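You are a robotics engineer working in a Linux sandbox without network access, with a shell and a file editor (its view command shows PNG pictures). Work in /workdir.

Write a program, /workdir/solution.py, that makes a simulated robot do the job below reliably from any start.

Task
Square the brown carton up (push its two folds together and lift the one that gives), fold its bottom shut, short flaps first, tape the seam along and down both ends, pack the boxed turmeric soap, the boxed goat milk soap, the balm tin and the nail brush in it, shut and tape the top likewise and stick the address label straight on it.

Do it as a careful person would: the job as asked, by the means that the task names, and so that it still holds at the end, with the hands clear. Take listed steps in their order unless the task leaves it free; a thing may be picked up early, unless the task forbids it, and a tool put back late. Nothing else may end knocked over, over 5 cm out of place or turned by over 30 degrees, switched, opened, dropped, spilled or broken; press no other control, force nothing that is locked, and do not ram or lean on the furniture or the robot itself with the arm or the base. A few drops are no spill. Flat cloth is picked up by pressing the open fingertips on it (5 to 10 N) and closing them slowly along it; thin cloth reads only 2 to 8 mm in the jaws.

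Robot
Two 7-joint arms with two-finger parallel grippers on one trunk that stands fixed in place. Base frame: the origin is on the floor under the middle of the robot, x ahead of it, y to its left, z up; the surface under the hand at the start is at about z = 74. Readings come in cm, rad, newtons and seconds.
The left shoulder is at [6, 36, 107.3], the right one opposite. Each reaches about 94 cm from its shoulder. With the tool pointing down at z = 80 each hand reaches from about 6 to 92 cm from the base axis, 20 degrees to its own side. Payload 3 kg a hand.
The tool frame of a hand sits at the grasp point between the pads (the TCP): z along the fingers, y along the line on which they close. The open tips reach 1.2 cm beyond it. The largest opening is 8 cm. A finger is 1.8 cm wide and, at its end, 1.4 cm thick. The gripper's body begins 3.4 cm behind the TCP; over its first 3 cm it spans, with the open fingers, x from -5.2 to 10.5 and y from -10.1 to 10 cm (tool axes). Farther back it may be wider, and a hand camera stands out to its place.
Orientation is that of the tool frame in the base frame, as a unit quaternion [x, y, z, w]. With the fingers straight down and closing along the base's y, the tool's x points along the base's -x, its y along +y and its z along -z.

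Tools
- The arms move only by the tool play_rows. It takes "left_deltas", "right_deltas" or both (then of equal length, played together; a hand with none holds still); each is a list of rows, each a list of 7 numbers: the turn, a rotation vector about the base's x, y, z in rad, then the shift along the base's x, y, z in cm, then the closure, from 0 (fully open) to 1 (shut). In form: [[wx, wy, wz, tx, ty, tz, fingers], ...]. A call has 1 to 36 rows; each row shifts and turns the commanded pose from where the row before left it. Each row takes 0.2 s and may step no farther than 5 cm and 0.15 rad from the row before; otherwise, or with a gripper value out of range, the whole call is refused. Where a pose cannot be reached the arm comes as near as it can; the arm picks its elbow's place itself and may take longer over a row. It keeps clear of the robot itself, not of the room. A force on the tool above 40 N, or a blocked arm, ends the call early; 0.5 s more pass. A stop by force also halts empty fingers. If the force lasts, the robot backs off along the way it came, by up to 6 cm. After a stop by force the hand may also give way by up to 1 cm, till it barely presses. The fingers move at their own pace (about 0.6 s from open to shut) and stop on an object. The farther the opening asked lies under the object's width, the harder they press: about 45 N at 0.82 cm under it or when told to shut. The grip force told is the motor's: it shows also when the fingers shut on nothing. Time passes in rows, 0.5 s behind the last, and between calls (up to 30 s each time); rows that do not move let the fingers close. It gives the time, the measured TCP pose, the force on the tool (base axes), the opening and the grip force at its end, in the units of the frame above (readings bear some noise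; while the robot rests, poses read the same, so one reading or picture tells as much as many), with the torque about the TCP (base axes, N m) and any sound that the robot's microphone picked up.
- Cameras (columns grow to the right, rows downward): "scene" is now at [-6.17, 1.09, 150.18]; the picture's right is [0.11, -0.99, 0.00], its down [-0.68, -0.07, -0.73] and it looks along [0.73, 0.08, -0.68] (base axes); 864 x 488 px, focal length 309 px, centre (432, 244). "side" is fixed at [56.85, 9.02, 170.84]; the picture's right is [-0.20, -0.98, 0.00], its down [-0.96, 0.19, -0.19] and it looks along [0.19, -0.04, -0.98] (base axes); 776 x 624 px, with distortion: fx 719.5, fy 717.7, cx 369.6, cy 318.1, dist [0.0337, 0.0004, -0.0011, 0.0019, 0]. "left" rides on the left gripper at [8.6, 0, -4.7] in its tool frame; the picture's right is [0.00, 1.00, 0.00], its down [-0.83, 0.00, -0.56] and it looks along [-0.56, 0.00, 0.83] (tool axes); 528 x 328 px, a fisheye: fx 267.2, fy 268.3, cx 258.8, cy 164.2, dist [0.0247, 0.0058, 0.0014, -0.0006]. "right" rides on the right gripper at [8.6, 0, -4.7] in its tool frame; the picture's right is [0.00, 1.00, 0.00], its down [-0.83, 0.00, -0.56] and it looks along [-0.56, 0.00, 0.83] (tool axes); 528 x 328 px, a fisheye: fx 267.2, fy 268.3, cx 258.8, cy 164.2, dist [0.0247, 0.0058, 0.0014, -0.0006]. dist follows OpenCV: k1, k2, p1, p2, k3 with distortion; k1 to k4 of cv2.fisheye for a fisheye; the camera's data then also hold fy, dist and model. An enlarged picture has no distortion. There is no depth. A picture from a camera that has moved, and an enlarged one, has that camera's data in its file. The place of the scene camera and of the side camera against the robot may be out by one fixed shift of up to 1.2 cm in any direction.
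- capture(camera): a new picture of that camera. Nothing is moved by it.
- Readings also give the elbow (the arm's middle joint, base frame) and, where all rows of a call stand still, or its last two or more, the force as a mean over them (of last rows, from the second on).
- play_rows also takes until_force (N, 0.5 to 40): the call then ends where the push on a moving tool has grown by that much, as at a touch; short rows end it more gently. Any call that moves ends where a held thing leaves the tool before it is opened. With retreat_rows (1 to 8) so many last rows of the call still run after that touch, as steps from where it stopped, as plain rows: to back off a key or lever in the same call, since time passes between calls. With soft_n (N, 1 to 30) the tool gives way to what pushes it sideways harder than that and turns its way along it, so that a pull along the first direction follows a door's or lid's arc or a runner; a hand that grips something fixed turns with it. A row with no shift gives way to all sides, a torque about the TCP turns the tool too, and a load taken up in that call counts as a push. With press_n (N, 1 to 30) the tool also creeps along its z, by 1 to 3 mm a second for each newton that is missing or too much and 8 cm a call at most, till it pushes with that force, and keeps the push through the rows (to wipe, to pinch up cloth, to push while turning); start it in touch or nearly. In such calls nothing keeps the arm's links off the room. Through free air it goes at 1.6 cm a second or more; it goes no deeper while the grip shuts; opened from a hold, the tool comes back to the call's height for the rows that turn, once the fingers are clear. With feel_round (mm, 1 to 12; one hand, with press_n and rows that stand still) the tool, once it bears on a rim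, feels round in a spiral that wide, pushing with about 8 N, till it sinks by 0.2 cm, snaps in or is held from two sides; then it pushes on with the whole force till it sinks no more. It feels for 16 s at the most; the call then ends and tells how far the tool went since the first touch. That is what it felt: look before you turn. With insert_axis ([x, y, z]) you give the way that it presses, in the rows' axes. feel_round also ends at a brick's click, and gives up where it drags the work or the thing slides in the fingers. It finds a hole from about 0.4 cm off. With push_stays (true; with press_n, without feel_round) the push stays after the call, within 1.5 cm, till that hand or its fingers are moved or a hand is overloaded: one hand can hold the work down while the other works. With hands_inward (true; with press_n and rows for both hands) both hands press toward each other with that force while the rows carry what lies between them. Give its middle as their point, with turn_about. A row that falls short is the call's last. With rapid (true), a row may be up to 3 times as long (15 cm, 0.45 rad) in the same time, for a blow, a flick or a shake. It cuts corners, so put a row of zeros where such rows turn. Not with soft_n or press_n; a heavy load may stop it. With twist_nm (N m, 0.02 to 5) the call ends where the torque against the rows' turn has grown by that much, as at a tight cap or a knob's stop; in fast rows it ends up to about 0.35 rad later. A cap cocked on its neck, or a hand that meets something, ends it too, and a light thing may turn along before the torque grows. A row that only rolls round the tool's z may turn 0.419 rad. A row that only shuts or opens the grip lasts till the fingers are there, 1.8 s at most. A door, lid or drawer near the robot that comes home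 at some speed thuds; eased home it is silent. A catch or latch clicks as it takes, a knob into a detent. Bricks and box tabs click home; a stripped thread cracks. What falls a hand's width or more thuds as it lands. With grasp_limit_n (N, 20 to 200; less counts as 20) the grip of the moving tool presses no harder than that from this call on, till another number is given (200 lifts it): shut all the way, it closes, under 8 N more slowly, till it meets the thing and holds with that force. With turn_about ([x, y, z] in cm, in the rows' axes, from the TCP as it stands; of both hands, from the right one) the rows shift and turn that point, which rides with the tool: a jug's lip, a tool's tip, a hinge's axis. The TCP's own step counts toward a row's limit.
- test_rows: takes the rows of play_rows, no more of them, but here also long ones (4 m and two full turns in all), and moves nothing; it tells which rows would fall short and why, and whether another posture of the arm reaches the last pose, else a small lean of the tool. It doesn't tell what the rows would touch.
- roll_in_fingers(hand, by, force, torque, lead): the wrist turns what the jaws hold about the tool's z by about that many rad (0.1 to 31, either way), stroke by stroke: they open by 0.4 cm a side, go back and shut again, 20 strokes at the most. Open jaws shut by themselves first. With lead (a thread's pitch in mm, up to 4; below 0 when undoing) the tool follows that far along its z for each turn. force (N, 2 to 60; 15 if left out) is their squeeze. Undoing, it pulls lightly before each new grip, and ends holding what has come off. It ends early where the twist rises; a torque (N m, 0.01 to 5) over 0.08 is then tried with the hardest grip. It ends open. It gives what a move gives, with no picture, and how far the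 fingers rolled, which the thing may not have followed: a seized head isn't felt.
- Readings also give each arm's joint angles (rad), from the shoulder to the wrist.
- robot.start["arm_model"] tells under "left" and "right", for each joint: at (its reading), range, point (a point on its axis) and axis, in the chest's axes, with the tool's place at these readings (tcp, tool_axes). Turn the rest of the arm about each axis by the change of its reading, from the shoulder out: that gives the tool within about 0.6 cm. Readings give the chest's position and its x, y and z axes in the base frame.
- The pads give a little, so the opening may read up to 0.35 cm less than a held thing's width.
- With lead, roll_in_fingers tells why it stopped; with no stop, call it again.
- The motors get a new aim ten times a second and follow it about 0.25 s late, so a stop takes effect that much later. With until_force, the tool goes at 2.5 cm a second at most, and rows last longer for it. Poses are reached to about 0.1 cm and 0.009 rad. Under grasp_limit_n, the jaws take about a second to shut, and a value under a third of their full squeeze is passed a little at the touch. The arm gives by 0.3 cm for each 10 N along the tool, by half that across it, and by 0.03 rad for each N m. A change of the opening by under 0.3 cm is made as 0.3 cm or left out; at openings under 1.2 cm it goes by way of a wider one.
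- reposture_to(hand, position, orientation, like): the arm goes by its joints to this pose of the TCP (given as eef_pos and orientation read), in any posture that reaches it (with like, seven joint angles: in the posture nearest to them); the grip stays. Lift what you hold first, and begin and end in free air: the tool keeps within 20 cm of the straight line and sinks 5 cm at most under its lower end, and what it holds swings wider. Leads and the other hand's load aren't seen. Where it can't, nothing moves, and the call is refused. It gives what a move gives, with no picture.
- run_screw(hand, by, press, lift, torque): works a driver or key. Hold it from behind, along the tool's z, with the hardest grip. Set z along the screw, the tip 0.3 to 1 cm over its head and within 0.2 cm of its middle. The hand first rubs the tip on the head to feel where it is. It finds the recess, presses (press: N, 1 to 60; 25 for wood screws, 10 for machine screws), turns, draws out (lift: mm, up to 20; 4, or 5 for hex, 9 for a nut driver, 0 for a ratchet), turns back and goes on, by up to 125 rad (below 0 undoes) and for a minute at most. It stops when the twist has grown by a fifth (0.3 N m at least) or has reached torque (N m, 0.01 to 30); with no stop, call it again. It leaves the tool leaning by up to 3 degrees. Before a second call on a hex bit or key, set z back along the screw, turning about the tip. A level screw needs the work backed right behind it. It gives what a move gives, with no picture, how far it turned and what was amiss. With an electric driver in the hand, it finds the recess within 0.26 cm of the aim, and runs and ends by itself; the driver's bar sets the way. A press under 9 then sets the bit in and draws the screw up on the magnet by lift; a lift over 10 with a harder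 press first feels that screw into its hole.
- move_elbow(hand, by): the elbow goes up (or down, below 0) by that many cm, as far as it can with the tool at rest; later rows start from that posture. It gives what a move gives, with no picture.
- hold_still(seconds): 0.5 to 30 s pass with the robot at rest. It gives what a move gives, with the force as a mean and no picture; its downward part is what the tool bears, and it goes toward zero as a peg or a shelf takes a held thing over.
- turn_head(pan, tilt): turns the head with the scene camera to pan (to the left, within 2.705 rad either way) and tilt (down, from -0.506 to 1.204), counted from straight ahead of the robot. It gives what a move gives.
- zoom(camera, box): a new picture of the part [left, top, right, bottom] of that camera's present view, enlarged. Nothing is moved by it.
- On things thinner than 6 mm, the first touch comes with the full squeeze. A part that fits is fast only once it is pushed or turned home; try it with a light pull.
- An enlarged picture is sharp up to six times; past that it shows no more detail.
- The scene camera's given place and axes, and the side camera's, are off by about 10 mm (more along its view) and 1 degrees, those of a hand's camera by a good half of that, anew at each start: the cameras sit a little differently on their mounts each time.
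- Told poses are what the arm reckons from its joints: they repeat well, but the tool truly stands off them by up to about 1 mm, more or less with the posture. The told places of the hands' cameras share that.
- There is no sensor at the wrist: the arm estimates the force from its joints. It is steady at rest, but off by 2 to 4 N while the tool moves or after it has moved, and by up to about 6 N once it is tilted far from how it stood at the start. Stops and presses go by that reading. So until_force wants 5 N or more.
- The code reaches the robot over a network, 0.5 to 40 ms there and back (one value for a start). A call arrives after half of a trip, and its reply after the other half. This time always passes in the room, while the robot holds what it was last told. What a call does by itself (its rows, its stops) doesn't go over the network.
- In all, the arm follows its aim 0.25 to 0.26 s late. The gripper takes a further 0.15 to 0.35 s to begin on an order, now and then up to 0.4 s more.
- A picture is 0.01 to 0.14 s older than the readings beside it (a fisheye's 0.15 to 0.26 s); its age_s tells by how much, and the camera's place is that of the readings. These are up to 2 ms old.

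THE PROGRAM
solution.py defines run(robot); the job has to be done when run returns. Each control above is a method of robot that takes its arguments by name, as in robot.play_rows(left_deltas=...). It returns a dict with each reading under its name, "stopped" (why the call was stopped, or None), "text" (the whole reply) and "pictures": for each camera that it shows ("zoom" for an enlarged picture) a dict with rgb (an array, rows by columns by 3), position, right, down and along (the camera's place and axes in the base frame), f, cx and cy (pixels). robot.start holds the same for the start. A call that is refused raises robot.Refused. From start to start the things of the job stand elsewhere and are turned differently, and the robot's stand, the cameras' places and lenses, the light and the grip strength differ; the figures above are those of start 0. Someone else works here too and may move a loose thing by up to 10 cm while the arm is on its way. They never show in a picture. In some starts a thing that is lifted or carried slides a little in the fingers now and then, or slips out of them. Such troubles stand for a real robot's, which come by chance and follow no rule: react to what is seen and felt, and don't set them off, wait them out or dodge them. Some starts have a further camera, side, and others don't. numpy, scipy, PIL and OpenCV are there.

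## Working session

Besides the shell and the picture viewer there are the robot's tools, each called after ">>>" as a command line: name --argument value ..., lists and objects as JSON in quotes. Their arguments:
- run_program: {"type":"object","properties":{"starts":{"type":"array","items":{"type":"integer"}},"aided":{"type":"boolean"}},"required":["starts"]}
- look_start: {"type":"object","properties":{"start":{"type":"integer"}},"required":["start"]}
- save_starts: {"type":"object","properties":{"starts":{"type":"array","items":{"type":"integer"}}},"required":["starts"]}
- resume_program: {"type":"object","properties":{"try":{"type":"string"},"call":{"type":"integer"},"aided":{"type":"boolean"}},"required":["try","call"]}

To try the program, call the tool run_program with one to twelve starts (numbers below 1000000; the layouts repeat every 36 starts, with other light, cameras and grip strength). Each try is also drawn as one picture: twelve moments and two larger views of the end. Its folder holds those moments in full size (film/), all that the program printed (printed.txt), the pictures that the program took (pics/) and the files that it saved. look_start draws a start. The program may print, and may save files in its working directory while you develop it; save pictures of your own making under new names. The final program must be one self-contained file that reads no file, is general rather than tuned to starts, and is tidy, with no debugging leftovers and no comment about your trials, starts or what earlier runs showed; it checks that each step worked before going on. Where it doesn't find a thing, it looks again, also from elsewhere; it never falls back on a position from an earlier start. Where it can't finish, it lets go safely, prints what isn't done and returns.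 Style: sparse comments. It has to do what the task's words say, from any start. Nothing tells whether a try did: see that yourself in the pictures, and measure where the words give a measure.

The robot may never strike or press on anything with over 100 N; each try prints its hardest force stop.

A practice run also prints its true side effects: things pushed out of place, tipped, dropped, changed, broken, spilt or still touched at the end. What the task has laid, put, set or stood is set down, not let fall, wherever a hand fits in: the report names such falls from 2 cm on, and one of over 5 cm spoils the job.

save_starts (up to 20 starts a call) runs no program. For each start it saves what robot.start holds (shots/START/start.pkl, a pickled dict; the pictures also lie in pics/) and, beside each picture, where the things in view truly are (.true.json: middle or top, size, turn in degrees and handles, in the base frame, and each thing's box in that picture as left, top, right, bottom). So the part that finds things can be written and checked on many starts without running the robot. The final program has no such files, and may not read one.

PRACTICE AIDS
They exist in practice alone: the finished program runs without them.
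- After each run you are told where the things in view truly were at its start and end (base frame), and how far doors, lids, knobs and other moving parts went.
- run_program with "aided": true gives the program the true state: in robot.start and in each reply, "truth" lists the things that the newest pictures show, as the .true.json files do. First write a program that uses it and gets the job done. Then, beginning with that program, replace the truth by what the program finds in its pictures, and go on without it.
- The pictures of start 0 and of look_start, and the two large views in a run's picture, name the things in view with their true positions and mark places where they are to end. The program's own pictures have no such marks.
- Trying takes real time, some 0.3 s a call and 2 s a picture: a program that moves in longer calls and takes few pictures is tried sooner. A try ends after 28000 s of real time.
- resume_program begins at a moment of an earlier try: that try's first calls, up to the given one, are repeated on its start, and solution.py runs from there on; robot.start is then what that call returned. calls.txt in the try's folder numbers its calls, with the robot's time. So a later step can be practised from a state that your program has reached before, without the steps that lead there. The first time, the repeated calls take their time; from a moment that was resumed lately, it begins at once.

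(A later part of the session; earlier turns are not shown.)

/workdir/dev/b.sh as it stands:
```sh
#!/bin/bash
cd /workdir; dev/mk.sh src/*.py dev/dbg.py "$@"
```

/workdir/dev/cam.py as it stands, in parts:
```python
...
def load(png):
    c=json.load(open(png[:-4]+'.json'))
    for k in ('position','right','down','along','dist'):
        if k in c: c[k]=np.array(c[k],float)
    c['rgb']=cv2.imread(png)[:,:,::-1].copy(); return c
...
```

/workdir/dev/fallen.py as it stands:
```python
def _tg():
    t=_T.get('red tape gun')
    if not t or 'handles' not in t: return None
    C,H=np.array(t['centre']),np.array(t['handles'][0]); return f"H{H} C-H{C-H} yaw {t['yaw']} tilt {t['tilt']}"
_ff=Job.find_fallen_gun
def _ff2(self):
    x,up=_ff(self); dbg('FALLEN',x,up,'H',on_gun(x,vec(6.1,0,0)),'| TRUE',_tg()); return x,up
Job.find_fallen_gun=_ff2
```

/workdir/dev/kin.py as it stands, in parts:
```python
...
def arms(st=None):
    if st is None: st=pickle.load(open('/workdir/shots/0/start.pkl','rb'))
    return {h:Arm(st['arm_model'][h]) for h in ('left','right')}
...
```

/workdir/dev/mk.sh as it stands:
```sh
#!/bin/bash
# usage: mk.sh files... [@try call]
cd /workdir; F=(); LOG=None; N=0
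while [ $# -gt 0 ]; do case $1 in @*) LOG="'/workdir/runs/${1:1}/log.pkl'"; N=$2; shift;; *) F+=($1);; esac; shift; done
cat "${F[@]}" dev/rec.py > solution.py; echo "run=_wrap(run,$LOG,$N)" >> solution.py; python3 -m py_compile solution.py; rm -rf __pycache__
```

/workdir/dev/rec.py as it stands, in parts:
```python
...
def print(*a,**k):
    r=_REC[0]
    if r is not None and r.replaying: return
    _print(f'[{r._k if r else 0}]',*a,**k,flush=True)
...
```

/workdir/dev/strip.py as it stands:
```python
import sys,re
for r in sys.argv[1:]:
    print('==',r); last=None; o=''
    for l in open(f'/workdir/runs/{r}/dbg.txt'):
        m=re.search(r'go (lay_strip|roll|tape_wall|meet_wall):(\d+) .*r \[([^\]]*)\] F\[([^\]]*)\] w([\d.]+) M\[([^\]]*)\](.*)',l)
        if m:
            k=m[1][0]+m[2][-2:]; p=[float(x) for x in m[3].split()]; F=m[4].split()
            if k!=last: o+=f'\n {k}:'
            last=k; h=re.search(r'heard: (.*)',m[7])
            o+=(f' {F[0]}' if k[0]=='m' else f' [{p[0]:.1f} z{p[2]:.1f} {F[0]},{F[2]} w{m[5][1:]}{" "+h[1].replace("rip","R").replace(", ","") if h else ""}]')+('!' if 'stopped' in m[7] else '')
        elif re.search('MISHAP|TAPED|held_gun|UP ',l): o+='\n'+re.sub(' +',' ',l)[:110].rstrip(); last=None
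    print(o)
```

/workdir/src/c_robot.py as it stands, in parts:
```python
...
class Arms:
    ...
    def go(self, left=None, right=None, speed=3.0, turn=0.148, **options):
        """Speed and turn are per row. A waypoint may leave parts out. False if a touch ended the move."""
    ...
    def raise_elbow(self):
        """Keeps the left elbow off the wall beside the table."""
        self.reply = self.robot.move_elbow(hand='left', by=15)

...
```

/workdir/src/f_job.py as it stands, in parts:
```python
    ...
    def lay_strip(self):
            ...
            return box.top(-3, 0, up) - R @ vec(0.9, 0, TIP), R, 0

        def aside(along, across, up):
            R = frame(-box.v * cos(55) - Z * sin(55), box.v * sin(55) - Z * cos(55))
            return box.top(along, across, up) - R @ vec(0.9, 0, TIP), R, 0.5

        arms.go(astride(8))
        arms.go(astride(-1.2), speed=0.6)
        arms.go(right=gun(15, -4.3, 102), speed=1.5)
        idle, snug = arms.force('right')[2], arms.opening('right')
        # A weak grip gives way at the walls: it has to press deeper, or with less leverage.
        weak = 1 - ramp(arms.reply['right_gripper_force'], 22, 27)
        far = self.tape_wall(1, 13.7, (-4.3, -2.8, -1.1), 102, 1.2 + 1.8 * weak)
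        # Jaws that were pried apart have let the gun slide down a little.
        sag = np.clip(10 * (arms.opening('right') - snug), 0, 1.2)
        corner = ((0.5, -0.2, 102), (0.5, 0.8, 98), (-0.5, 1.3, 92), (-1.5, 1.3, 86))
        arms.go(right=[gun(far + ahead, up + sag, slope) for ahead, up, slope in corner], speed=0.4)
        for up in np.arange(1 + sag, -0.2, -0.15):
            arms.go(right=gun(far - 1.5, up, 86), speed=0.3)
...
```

>>> run_program --starts '[145,117]' --aided true

```text
start 145: the program ran to its end; ended at 963 s after 595 calls; force stops 0; side effects: none; picture: runs/116_start145/film.png
truly, at the start (base frame, cm): brown carton middle [69.1, 3.4, 74.2], turned -98.0 degrees; boxed turmeric soap middle [61.9, 23.3, 75.8], turned -85.0 degrees; brown carton inside top [65.0, 4.0, 81.8], turned -98.0 degrees; boxed goat milk soap middle [61.4, 35.3, 75.8], turned -80.0 degrees; balm tin middle [71.9, 23.2, 75.8], turned -88.0 degrees; nail brush middle [71.8, 35.2, 75.9], turned -94.0 degrees; address label middle [85.9, 24.2, 81.5], turned -81.0 degrees; brown carton back bottom flap middle [58.5, -10.2, 75.1], turned to 0.0 degrees (shut 90.0, open 0.0); brown carton right bottom flap middle [58.4, -13.7, 74.4], turned to -0.0 degrees (shut 90.0, open 0.0); goods mat middle [66.8, 29.5, 74.2], turned -88.0 degrees; brown carton front bottom flap middle [60.6, 4.6, 74.2], turned to 0.0 degrees (shut 90.0, open 0.0); brown carton back wall middle [67.0, -11.4, 75.1], turned to 178.0 degrees (shut 90.0, open 0.0); brown carton left bottom flap middle [61.5, 8.1, 74.8], turned to 0.0 degrees (shut 90.0, open 0.0); brown carton left wall middle [69.6, 6.9, 74.8], turned to 2.0 degrees (shut 90.0, open 0.0); brown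 carton back top flap middle [75.6, -12.6, 75.1], turned to 0.0 degrees (shut 90.0, open 0.0); brown carton front top flap middle [77.7, 2.2, 74.2], turned to 0.0 degrees (shut 90.0, open 0.0)
truly, at the end (base frame, cm): brown carton middle [67.5, 2.2, 79.0], turned -18.0 degrees; boxed turmeric soap middle [64.3, -7.6, 75.7], turned -107.0 degrees; brown carton inside top [65.1, -5.0, 74.8], turned -18.0 degrees; boxed goat milk soap middle [64.1, -8.4, 78.3], turned -108.0 degrees; balm tin middle [66.6, -1.0, 75.7], turned -30.0 degrees; nail brush middle [64.5, -7.0, 81.0], turned -107.0 degrees; address label middle [65.9, -1.4, 84.0], turned -107.0 degrees; brown carton back top flap middle [64.0, -8.8, 83.8], turned to 90.4 degrees (shut 90.0, open 0.0); brown carton front top flap middle [66.3, -1.4, 83.8], turned to 90.5 degrees (shut 90.0, open 0.0); brown carton right top flap middle [72.2, -7.4, 83.3], turned to 92.4 degrees (shut 90.0, open 0.0); brown carton left top flap middle [58.2, -2.7, 83.2], turned to 92.9 degrees (shut 90.0, open 0.0); brown carton back wall middle [62.9, -12.4, 79.0], turned to 90.6 degrees (shut 90.0, open 0.0); brown carton left wall middle [54.6, -1.6, 79.0], turned to 89.4 degrees (shut 90.0, open 0.0); brown carton right wall middle [75.8, -8.6, 79.0], turned to 89.4 degrees (shut 90.0, open 0.0); brown carton back bottom flap middle [64.0, -8.8, 74.2], turned to 90.0 degrees (shut 90.0, open 0.0); brown carton front bottom flap middle [66.3, -1.4, 74.2], turned to 90.0 degrees (shut 90.0, open 0.0)
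truly, parts that move: brown carton back bottom flap turns from 90 (shut) to 0 (open) degrees: 0 at the start, -1.9 to 90.5 on the way, 90 at the end; brown carton right bottom flap turns from 90 (shut) to 0 (open) degrees: -0 at the start, -0.3 to 157.2 on the way, 89.7 at the end; brown carton front bottom flap turns from 90 (shut) to 0 (open) degrees: 0 at the start, 0 to 90.5 on the way, 90 at the end; brown carton back wall turns from 90 (shut) to 0 (open) degrees: 178 at the start, 45 to 178 on the way, 90.6 at the end; brown carton left bottom flap turns from 90 (shut) to 0 (open) degrees: 0 at the start, 0 to 160.2 on the way, 91 at the end; brown carton left wall turns from 90 (shut) to 0 (open) degrees: 2 at the start, 2 to 135 on the way, 89.4 at the end; brown carton back top flap turns from 90 (shut) to 0 (open) degrees: 0 at the start, -96.9 to 90.5 on the way, 90.4 at the end; brown carton front top flap turns from 90 (shut) to 0 (open) degrees: 0 at the start, -96.9 to 90.5 on the way, 90.5 at the end
[595] The carton is packed, taped and labelled.

start 117: the program ran to its end; ended at 1345 s after 835 calls; force stops 0; side effects: none; picture: runs/116_start117/film.png
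truly, at the start (base frame, cm): brown carton middle [72.2, 2.6, 74.2], turned -93.0 degrees; boxed turmeric soap middle [62.4, 22.2, 75.8], turned -84.0 degrees; brown carton inside top [67.9, 2.8, 81.8], turned -93.0 degrees; boxed goat milk soap middle [61.6, 34.2, 75.8], turned -79.0 degrees; balm tin middle [72.4, 22.4, 75.8], turned -86.0 degrees; nail brush middle [72.0, 34.4, 75.9], turned -92.0 degrees; address label middle [85.9, 26.1, 81.5], turned -126.0 degrees; brown carton back wall middle [71.4, -12.4, 75.1], turned to 178.0 degrees (shut 90.0, open 0.0); brown carton back bottom flap middle [62.7, -12.0, 75.1], turned to 0.0 degrees (shut 90.0, open 0.0); brown carton right bottom flap middle [62.9, -15.5, 74.4], turned to -0.0 degrees (shut 90.0, open 0.0); brown carton back top flap middle [80.0, -12.9, 75.1], turned to 0.0 degrees (shut 90.0, open 0.0); goods mat middle [67.2, 28.5, 74.2], turned -86.0 degrees; red tape gun middle [72.2, -37.4, 77.4], turned 10.0 degrees; brown carton front bottom flap middle [63.5, 3.0, 74.2], turned to 0.0 degrees (shut 90.0, open 0.0); brown carton left bottom flap middle [64.1, 6.5, 74.8], turned to 0.0 degrees (shut 90.0, open 0.0); brown carton left wall middle [72.3, 6.1, 74.8], turned to 2.0 degrees (shut 90.0, open 0.0)
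truly, at the end (base frame, cm): brown carton middle [67.6, 3.6, 79.0], turned -17.0 degrees; boxed turmeric soap middle [64.7, -6.3, 75.7], turned -107.0 degrees; brown carton inside top [65.3, -3.7, 74.8], turned -17.0 degrees; boxed goat milk soap middle [64.4, -7.1, 78.2], turned -107.0 degrees; balm tin middle [66.8, 0.4, 75.6], turned -28.0 degrees; nail brush middle [64.9, -5.7, 81.0], turned 73.0 degrees; address label middle [85.9, 26.1, 81.5], turned -126.0 degrees; brown carton front top flap middle [66.5, 0.0, 83.8], turned to 90.4 degrees (shut 90.0, open 0.0); red tape gun middle [73.9, -37.4, 77.4], turned 9.0 degrees; brown carton left top flap middle [58.4, -1.5, 83.3], turned to 92.1 degrees (shut 90.0, open 0.0); brown carton right top flap middle [72.5, -6.0, 83.2], turned to 92.8 degrees (shut 90.0, open 0.0); brown carton back top flap middle [64.4, -7.5, 83.8], turned to 90.4 degrees (shut 90.0, open 0.0); tape mat middle [72.8, -36.8, 74.2], turned -90.0 degrees; brown carton right wall middle [76.1, -7.1, 79.0], turned to 89.0 degrees (shut 90.0, open 0.0); brown carton left wall middle [54.8, -0.4, 79.0], turned to 89.0 degrees (shut 90.0, open 0.0); brown carton front bottom flap middle [66.5, 0.0, 74.2], turned to 90.0 degrees (shut 90.0, open 0.0)
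truly, parts that move: brown carton back wall turns from 90 (shut) to 0 (open) degrees: 178 at the start, 45 to 178 on the way, 91 at the end; brown carton back bottom flap turns from 90 (shut) to 0 (open) degrees: 0 at the start, -1.9 to 90.5 on the way, 90 at the end; brown carton right bottom flap turns from 90 (shut) to 0 (open) degrees: -0 at the start, -0 to 157.7 on the way, 89.7 at the end; brown carton back top flap turns from 90 (shut) to 0 (open) degrees: 0 at the start, -95.6 to 90.5 on the way, 90.4 at the end; brown carton front bottom flap turns from 90 (shut) to 0 (open) degrees: 0 at the start, 0 to 90.5 on the way, 90 at the end; brown carton left bottom flap turns from 90 (shut) to 0 (open) degrees: 0 at the start, 0 to 158.7 on the way, 90 at the end; brown carton left wall turns from 90 (shut) to 0 (open) degrees: 2 at the start, 2 to 135 on the way, 89 at the end; brown carton right wall turns from 90 (shut) to 0 (open) degrees: 2 at the start, 2 to 89.6 on the way, 89 at the end
[835] Stopped: a place is out of reach. Not done: tape the top; stick the label on; check the label.
```

```bash
cd /workdir; python3 dev/strip.py 116_start145 116_start117 | grep -v "^ r\|^ l9\|^ l2\|^ l0"
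```

```text
== 116_start145

[163] SEE held_gun [-0.19 0.16 1.47] 0.82 | TRUE [ 5.73 -0.01 -0.03] [-3.58 1.73 0.23] 63.0 91
 m49: -1 -1 -1 -1 -1 -2 2
 t62: [84.2 z103.9 3,-4 w.23]
 t65: [83.9 z103.9 3,-4 w.27] [83.5 z103.9 4,-4 w.3] [83.2 z103.8 3,-4 w.35 R]
 t62: [83.1 z105.4 4,-4 w.35 R] [83.1 z107.1 4,-3 w.35 R]
 l11: [39.0 z101.7 0,-4 w.2 R]
 m49: -2 -2 -5
 t62: [37.2 z97.0 -8,-3 w.21 R] [37.2 z95.7 -6,-4 w.22 R] [37.3 z93.8 -6,-3 w.22 R]
 l15: [43.4 z102.0 -1,-4 w.32] [44.6 z102.9 -1,-3 w.32] [45.7 z103.6 0,-2 w.32] [46.6 z104.0 0,-3 w.32] [47.4 z104.4 0,-3 w.32] [48.3 z104.7 -1,-2 w.32 snap]
 l19: [44.5 z104.8 1,-3 w.32]
[237] TAPED 0.0 True
[237] TAPED -11.3 True
[237] TAPED 11.3 True
[482] SEE held_gun [-0.28 0.13 1.66] 0.81 | TRUE [ 5.68 0.05 -0.15] [-3.72 1.71 0.14] 70.0 92
 m49: 0 -1 0 0 0 0 2
 t62: [83.1 z96.5 2,-4 w.23]
 t65: [82.8 z96.6 3,-5 w.25] [82.4 z96.5 2,-5 w.3 R]
 t62: [82.3 z98.1 4,-4 w.31]
 t65: [82.0 z98.1 5,-4 w.35] [81.5 z98.1 4,-4 w.39 R]
 t62: [81.5 z99.7 4,-4 w.4 R]
 l11: [38.6 z94.5 -1,-4 w.2 R]
 m49: 0 -1 -1 -4
 t62: [37.1 z88.3 -8,-3 w.24 R] [37.1 z86.4 -7,-4 w.25 R]
 l15: [43.0 z94.5 -2,-4 w.33 snapR]
 l19: [39.1 z94.6 0,-3 w.33]
[552] TAPED 0.0 True
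[552] TAPED -11.3 True
[552] TAPED 11.3 True
== 116_start117

[166] SEE held_gun [-0.37 1.72 22.92] 0.82 | TRUE [ 4.91 0.04 -0.61] [-3.6 1.73 3.25] 72.0 115
[188] SEE held_gun [-0.06 0.18 0.14] 0.80 | TRUE [5.97 0.05 0.09] [-3.43 1.74 0.02] -36.0 90
 m49: 2 3 3 2 3 4 4 5
 t62: [84.0 z103.8 7,-4 w.23 R] [84.0 z105.3 6,-6 w.23 R] [84.0 z106.9 7,-6 w.23 R]
 l11: [40.0 z101.6 4,-4 w.21]
 m49: 3 2 2 -2
 t62: [39.1 z97.0 -5,-2 w.23 R] [39.1 z95.1 -4,-2 w.23 R]
 l15: [44.4 z101.6 0,-3 w.3] [45.7 z102.5 2,-5 w.3] [46.7 z103.1 0,-5 w.3] [47.5 z103.5 -1,-4 w.3 snap]
 l19: [43.6 z103.5 4,-3 w.3]
[253] TAPED 0.0 True
[253] TAPED -11.3 True
[253] TAPED 11.3 True
[510] SEE held_gun [-0.02 0.24 0.28] 0.78 | TRUE [6.01 0.01 0.06] [-3.4 1.7 0.07] 28.0 90
 m49: 3 4 3 2 2 2 3 5
 t62: [82.7 z96.2 7,-4 w.23 R] [82.7 z97.8 7,-3 w.23 R] [82.8 z99.4 6,-2 w.23 R]
 l11: [43.8 z99.3 2,-4 w.21 R]
[543] MISHAP a place is out of reach ['tape:1328', 'lay_strip:1311', 'go:376'] None
[596] SEE held_gun [0.04 0.07 0.78] 0.78 | TRUE [ 5.95 0.07 -0.16] [-3.45 1.72 -0.05] 78.0 91
 m49: 3 2 2 3 2 3 4
 t62: [83.0 z96.1 6,-3 w.23 R] [83.0 z97.7 6,-3 w.23 R] [83.0 z99.4 6,-6 w.23 R]
 l11: [44.7 z100.0 1,-4 w.21]
[628] MISHAP a place is out of reach ['tape:1328', 'lay_strip:1311', 'go:376'] None
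[659] SEE held_gun [-0. 0.17 0.58] 0.78 | TRUE [ 6.06 0.05 -0.06] [-3.35 1.75 0.09] 50.0 90
 m49: 3 2 4 4 3 4 5 7
 t62: [82.9 z96.3 7,-4 w.23 R] [82.9 z97.8 8,-3 w.23 R] [82.9 z99.6 5,-4 w.23 R]
 l11: [44.5 z99.7 3,-2 w.21 R]
[694] MISHAP a place is out of reach ['tape:1328', 'lay_strip:1311', 'go:376'] None
[725] SEE held_gun [-0.05 0.07 0.4 ] 0.80 | TRUE [ 6. 0.01 -0.07] [-3.4 1.69 -0.08] 72.0 90
 m49: 2 2 3 4 4 4 4 6
 t62: [83.1 z96.3 6,-3 w.23 R] [83.2 z97.8 5,-5 w.23 R] [83.1 z99.4 6,-4 w.25 R]
 l11: [44.0 z99.3 4,-5 w.21 R]
[760] MISHAP a place is out of reach ['tape:1328', 'lay_strip:1311', 'go:376'] None
[791] SEE held_gun [-0.04 0.17 0.51] 0.78 | TRUE [ 6.02 -0.02 0.03] [-3.39 1.72 0.01] 51.0 91
 m49: 3 3 4 2 3 4 4 7
 t62: [83.1 z96.3 7,-5 w.23 R] [83.2 z97.9 7,-4 w.23 R] [83.1 z99.5 7,-3 w.25 R]
 l11: [44.1 z99.3 3,-2 w.21 R]
[826] MISHAP a place is out of reach ['tape:1328', 'lay_strip:1311', 'go:376'] None
```

```bash
cd /workdir && cat > dev/q.py <<'E'
import sys,pickle,numpy as np
np.set_printoptions(precision=2,suppress=True,linewidth=200)
f=open(f'/workdir/runs/{sys.argv[1]}/log.pkl','rb'); pickle.load(f); want=[int(a) for a in sys.argv[2].split(',')]; h=sys.argv[3] if len(sys.argv)>3 else 'right'
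for i in range(1,max(want)+1):
    nm,kw,r=pickle.load(f)
    if i in want and h+'_elbow' in r: print(i,np.array(r[h+'_eef_pos']).round(1),'q',np.array(r[h+'_joint angles']),'elb',np.array(r[h+'_elbow']).round(0),*[l[60:260] for l in r['text'].split('\n') if 'out of reach' in l or 'leant' in l])
E
python3 dev/q.py 116_start117 502,503,511,523,535,538,542,543,628; grep -n "lay_strip:1311" runs/116_start145/dbg.txt runs/114_*/dbg.txt | cut -c1-60;  python3 - <<'E'
import pickle
st=pickle.load(open('/workdir/shots/0/start.pkl','rb')); print(st['arm_model']['right']['range'])
E
```

```text
502 [ 78.5 -23.3  96.7] q [-0.88  1.21  1.14  1.64  0.86  0.77  0.92] elb [ 31. -55. 115.]
503 [ 78.5 -23.3  96.7] q [-0.88  1.21  1.14  1.64  0.86  0.77  0.92] elb [ 31. -55. 115.]
511 [ 78.5 -23.3  96.7] q [-0.88  1.21  1.14  1.64  0.86  0.77  0.92] elb [ 31. -55. 115.]
523 [ 82.7 -10.8  97.8] q [-0.56  1.27  1.13  1.41  0.9   0.65  1.15] elb [ 36. -46. 113.]
535 [ 73.3  -7.7 102.9] q [-0.79  1.2   1.37  1.83  1.03  0.41  0.75] elb [ 33. -52. 117.] w 1
538 [ 72.3  -7.3 102.9] q [-0.81  1.21  1.38  1.87  1.05  0.39  0.72] elb [ 33. -52. 117.]
542 [ 50.6  -0.4 102. ] q [-0.94  1.74  1.51  2.59  0.13 -0.41  0.77] elb [ 31. -56. 102.]
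543 [43.8  1.6 99.4] q [-0.88  1.73  1.35  2.71 -0.18 -0.57  0.72] elb [ 32. -55. 101.] ow 15 (row 15: joint 2, 6 at its end (1 is at the shoulder); short by 0.8 cm and 0.035 rad)
628 [ 44.7   1.8 100. ] q [-0.87  1.74  1.39  2.69 -0.11 -0.57  0.72] elb [ 32. -54. 101.] ow 13 (row 13: joint 2, 6 at its end (1 is at the shoulder); short by 0.7 cm and 0.035 rad)
runs/116_start145/dbg.txt:157:[203]   go lay_strip:1311 t317
runs/116_start145/dbg.txt:436:[524]   go lay_strip:1311 t835
[[-2.86234, 2.86234], [-1.72788, 1.72788], [-2.86234, 2.86234], [0.10472, 3.03687], [-2.86234, 2.86234], [-0.57596, 3.12414], [-3.64774, 2.07694]]
```

```bash
cd /workdir && for r in 116_start145 114_start143 114_start151 $(ls runs | grep -E "^08[0-9]_" | tail -3); do [ -f runs/$r/log.pkl ] || continue; echo $r; n=$(grep -E "go (roll|meet_wall)" runs/$r/dbg.txt | awk '{k=$3; sub(/:.*/,"",k); n=$1; gsub(/[][]/,"",n); if(p=="roll"&&k=="meet_wall") printf "%s,%s,%s,",pn-1,pn,n-1; p=k; pn=n}' | sed 's/,$//'); [ -n "$n" ] && python3 dev/q.py $r $n | tail -3; done
```

```text
116_start145
522 [ 56.   -2.4 103.2] q [-0.95  1.16  1.56  2.24  1.85  0.23 -0.34] elb [ 29. -55. 120.]
523 [ 50.6  -0.7 102.5] q [-0.97  1.04  1.55  2.35  2.11  0.36 -0.66] elb [ 28. -54. 123.]
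524 [38.6  3.1 94.5] q [-0.76  0.76  1.32  2.62  2.41  0.85 -1.43] elb [ 28. -46. 129.]
114_start143
502 [ 55.8  -2.6 102.7] q [-0.96  1.08  1.51  2.26  1.83  0.34 -0.29] elb [ 29. -54. 122.]
503 [ 50.3  -0.8 102.1] q [-0.98  0.98  1.52  2.38  2.06  0.44 -0.6 ] elb [ 28. -53. 124.]
504 [38.7  2.8 94.4] q [-0.77  0.76  1.31  2.62  2.35  0.85 -1.4 ] elb [ 28. -47. 129.]
114_start151
487 [ 56.5  -2.6 102.5] q [-0.94  1.05  1.5   2.24  1.86  0.36 -0.31] elb [ 29. -54. 122.]
488 [ 51.2  -0.8 101.9] q [-0.96  0.97  1.51  2.36  2.09  0.45 -0.62] elb [ 28. -53. 125.]
489 [39.6  3.1 94.2] q [-0.74  0.76  1.28  2.6   2.37  0.86 -1.41] elb [ 29. -46. 129.]
089_start138
089_start139
089_start140
```

```bash
cd /workdir && for r in 116_start145 114_start151 116_start117; do echo $r; n=$(grep -E "go (roll|meet_wall)" runs/$r/dbg.txt | awk '{k=$3; sub(/:.*/,"",k); n=$1; gsub(/[][]/,"",n); if(k=="roll"&&n>400&&n<545) printf "%s,",n}' | sed 's/,$//'); python3 dev/q.py $r $n | sed -n '1p;4,8p' | cut -c1-100; done;  n=$(grep -E "go roll" runs/116_start117/dbg.txt | awk '{n=$1; gsub(/[][]/,"",n); if(n<400) printf "%s,",n}' | sed 's/,$//'); python3 dev/q.py 116_start117 $n | sed -n '1p;4,8p' | cut -c1-100; grep -n "raise_elbow\|move_elbow" src/*.py; grep -n "raise_elbow\|move_elbow" dev/src_c12/f_job.py
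```

```text
116_start145
510 [ 75.7  -8.7 103.4] q [-0.7   1.05  1.22  1.73  1.14  0.55  0.78] elb [ 33. -49. 120.]
519 [ 72.4  -7.6 103.4] q [-0.77  1.04  1.28  1.84  1.21  0.49  0.69] elb [ 32. -50. 121.]
520 [ 67.8  -6.1 103.5] q [-0.85  1.07  1.39  1.99  1.31  0.39  0.48] elb [ 31. -52. 121.]
521 [ 62.2  -4.4 103.5] q [-0.92  1.14  1.5   2.13  1.5   0.27  0.15] elb [ 30. -54. 120.]
522 [ 56.   -2.4 103.2] q [-0.95  1.16  1.56  2.24  1.85  0.23 -0.34] elb [ 29. -55. 120.]
523 [ 50.6  -0.7 102.5] q [-0.97  1.04  1.55  2.35  2.11  0.36 -0.66] elb [ 28. -54. 123.]
114_start151
475 [ 75.9  -9.1 102.8] q [-0.69  1.04  1.19  1.73  1.21  0.58  0.71] elb [ 33. -49. 121.]
484 [ 72.7  -8.  102.8] q [-0.75  1.02  1.25  1.84  1.29  0.53  0.62] elb [ 32. -50. 122.]
485 [ 68.2  -6.6 102.9] q [-0.83  1.02  1.34  1.98  1.41  0.46  0.42] elb [ 31. -51. 122.]
486 [ 62.6  -4.6 102.9] q [-0.9   1.06  1.44  2.12  1.59  0.37  0.1 ] elb [ 30. -53. 122.]
487 [ 56.5  -2.6 102.5] q [-0.94  1.05  1.5   2.24  1.86  0.36 -0.31] elb [ 29. -54. 122.]
488 [ 51.2  -0.8 101.9] q [-0.96  0.97  1.51  2.36  2.09  0.45 -0.62] elb [ 28. -53. 125.]
116_start117
529 [ 75.7  -8.4 102.9] q [-0.75  1.19  1.32  1.74  0.98  0.46  0.81] elb [ 34. -51. 117.]
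538 [ 72.3  -7.3 102.9] q [-0.81  1.21  1.38  1.87  1.05  0.39  0.72] elb [ 33. -52. 117.]
539 [ 67.7  -5.9 103. ] q [-0.87  1.27  1.48  2.01  1.13  0.26  0.53] elb [ 32. -54. 116.]
540 [ 62.2  -4.1 103. ] q [-0.92  1.41  1.59  2.15  1.22  0.07  0.25] elb [ 31. -56. 112.]
541 [ 56.   -2.2 102.6] q [-0.95  1.72  1.61  2.43  0.52 -0.26  0.58] elb [ 31. -57. 103.]
542 [ 50.6  -0.4 102. ] q [-0.94  1.74  1.51  2.59  0.13 -0.41  0.77] elb [ 31. -56. 102.]
208 [ 76.8  -8.1 110.4] q [-0.26  0.59  0.56  1.64  1.63  0.99  0.82] elb [ 30. -38. 130.]
216 [ 73.5  -7.  110.4] q [-0.29  0.5   0.59  1.77  1.71  0.99  0.76] elb [ 28. -38. 132.]
217 [ 69.   -5.6 110.5] q [-0.31  0.38  0.62  1.94  1.8   1.    0.62] elb [ 25. -37. 134.]
218 [ 63.3  -4.  110.4] q [-0.33  0.23  0.66  2.12  1.93  1.03  0.44] elb [ 20. -36. 137.]
219 [ 57.2  -2.1 110.1] q [-0.31  0.07  0.69  2.3   2.07  1.07  0.26] elb [ 16. -34. 138.]
220 [ 51.7  -0.5 109.4] q [-0.27 -0.07  0.72  2.44  2.19  1.11  0.09] elb [ 11. -32. 139.]
src/c_robot.py:66:                self.raise_elbow()
src/c_robot.py:107:    def raise_elbow(self):
src/c_robot.py:109:        self.reply = self.robot.move_elbow(hand='left', by=15)
src/e_job.py:263:            arms.raise_elbow()
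src/e_job.py:265:            arms.raise_elbow()
src/e_job.py:345:            arms.raise_elbow()
src/e_job.py:348:                arms.raise_elbow()
src/e_job.py:353:                arms.raise_elbow()
src/e_job.py:392:        arms.raise_elbow()
src/e_job.py:394:        arms.raise_elbow()
src/f_job.py:345:        arms.raise_elbow()
257:        arms.raise_elbow()
```

```bash
cd /workdir && python3 - <<'E'
s=open('src/c_robot.py').read()
s=s.replace('''    def raise_elbow(self):
        """Keeps the left elbow off the wall beside the table."""
        self.reply = self.robot.move_elbow(hand='left', by=15)''','''    def raise_elbow(self, h='left', by=15):
        """Keeps the left elbow off the wall beside the table, and the right wrist off its limits."""
        self.reply = self.robot.move_elbow(hand=h, by=float(by))''')
open('src/c_robot.py','w').write(s)
s=open('src/f_job.py').read()
s=s.replace('''        arms.go(right=gun(15, -4.3, 102), speed=1.5)
''','''        arms.go(right=gun(15, -4.3, 102), speed=1.5)
        arms.raise_elbow('right', max(1, 128 - arms.reply['right_elbow'][2]))
''')
open('src/f_job.py','w').write(s)
E
grep -n "go lay_strip" runs/116_start117/dbg.txt | sed -n '12,16p' | cut -c1-90; grep -n "^\[51[0-4]\]" runs/116_start117/dbg.txt | cut -c1-100
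```

```text
164:[214]   go lay_strip:1307 t329.2 l [68.13  0.9  94.31] F[0 1 0] w4.0 e34
165:[215]   go lay_strip:1308 t330.7 l [68.09  0.87 92.89] F[-4  2 18] w4.0 e34
171:[221]   go lay_strip:1311 t346.6 r [ 40.04   3.25 101.59] F[ 4 -1 -4] w2.21 M[0.1 0.3 
178:[228]   go lay_strip:1315 t359.1 r [ 44.43   1.86 101.63] F[ 0 -1 -3] w2.3 M[0.  0.3 0
179:[229]   go lay_strip:1315 t360.4 r [ 45.69   1.41 102.49] F[ 2  0 -5] w2.3 M[0.2 0.2 0
415:[510] SEE held_gun [-0.02  0.24  0.28] 0.78 | TRUE [6.01 0.01 0.06] [-3.4   1.7   0.07] 28.0 90
416:[511]   go lay_strip:1289 t808.1 l [62.3  -3.91 93.59] F[3 2 1] w8.0 e19
417:[512]   go lay_strip:1290 t811.8 l [62.23 -4.05 85.46] F[-1  5 24] w7.84 e16
418:[513]   go lay_strip:1291 t814.3 r [ 85.99 -11.89  96.15] F[ 2 -2 -5] w2.21 M[0.2 0.  0.3]
419:[514]   go meet_wall:1249 t815.8 r [ 84.8  -11.4   96.21] F[ 3 -2 -3] w2.21 M[ 0.1 -0.1  0.6]
```

```bash
cd /workdir && dev/b.sh dev/fallen.py
```

```text
(no output)
```

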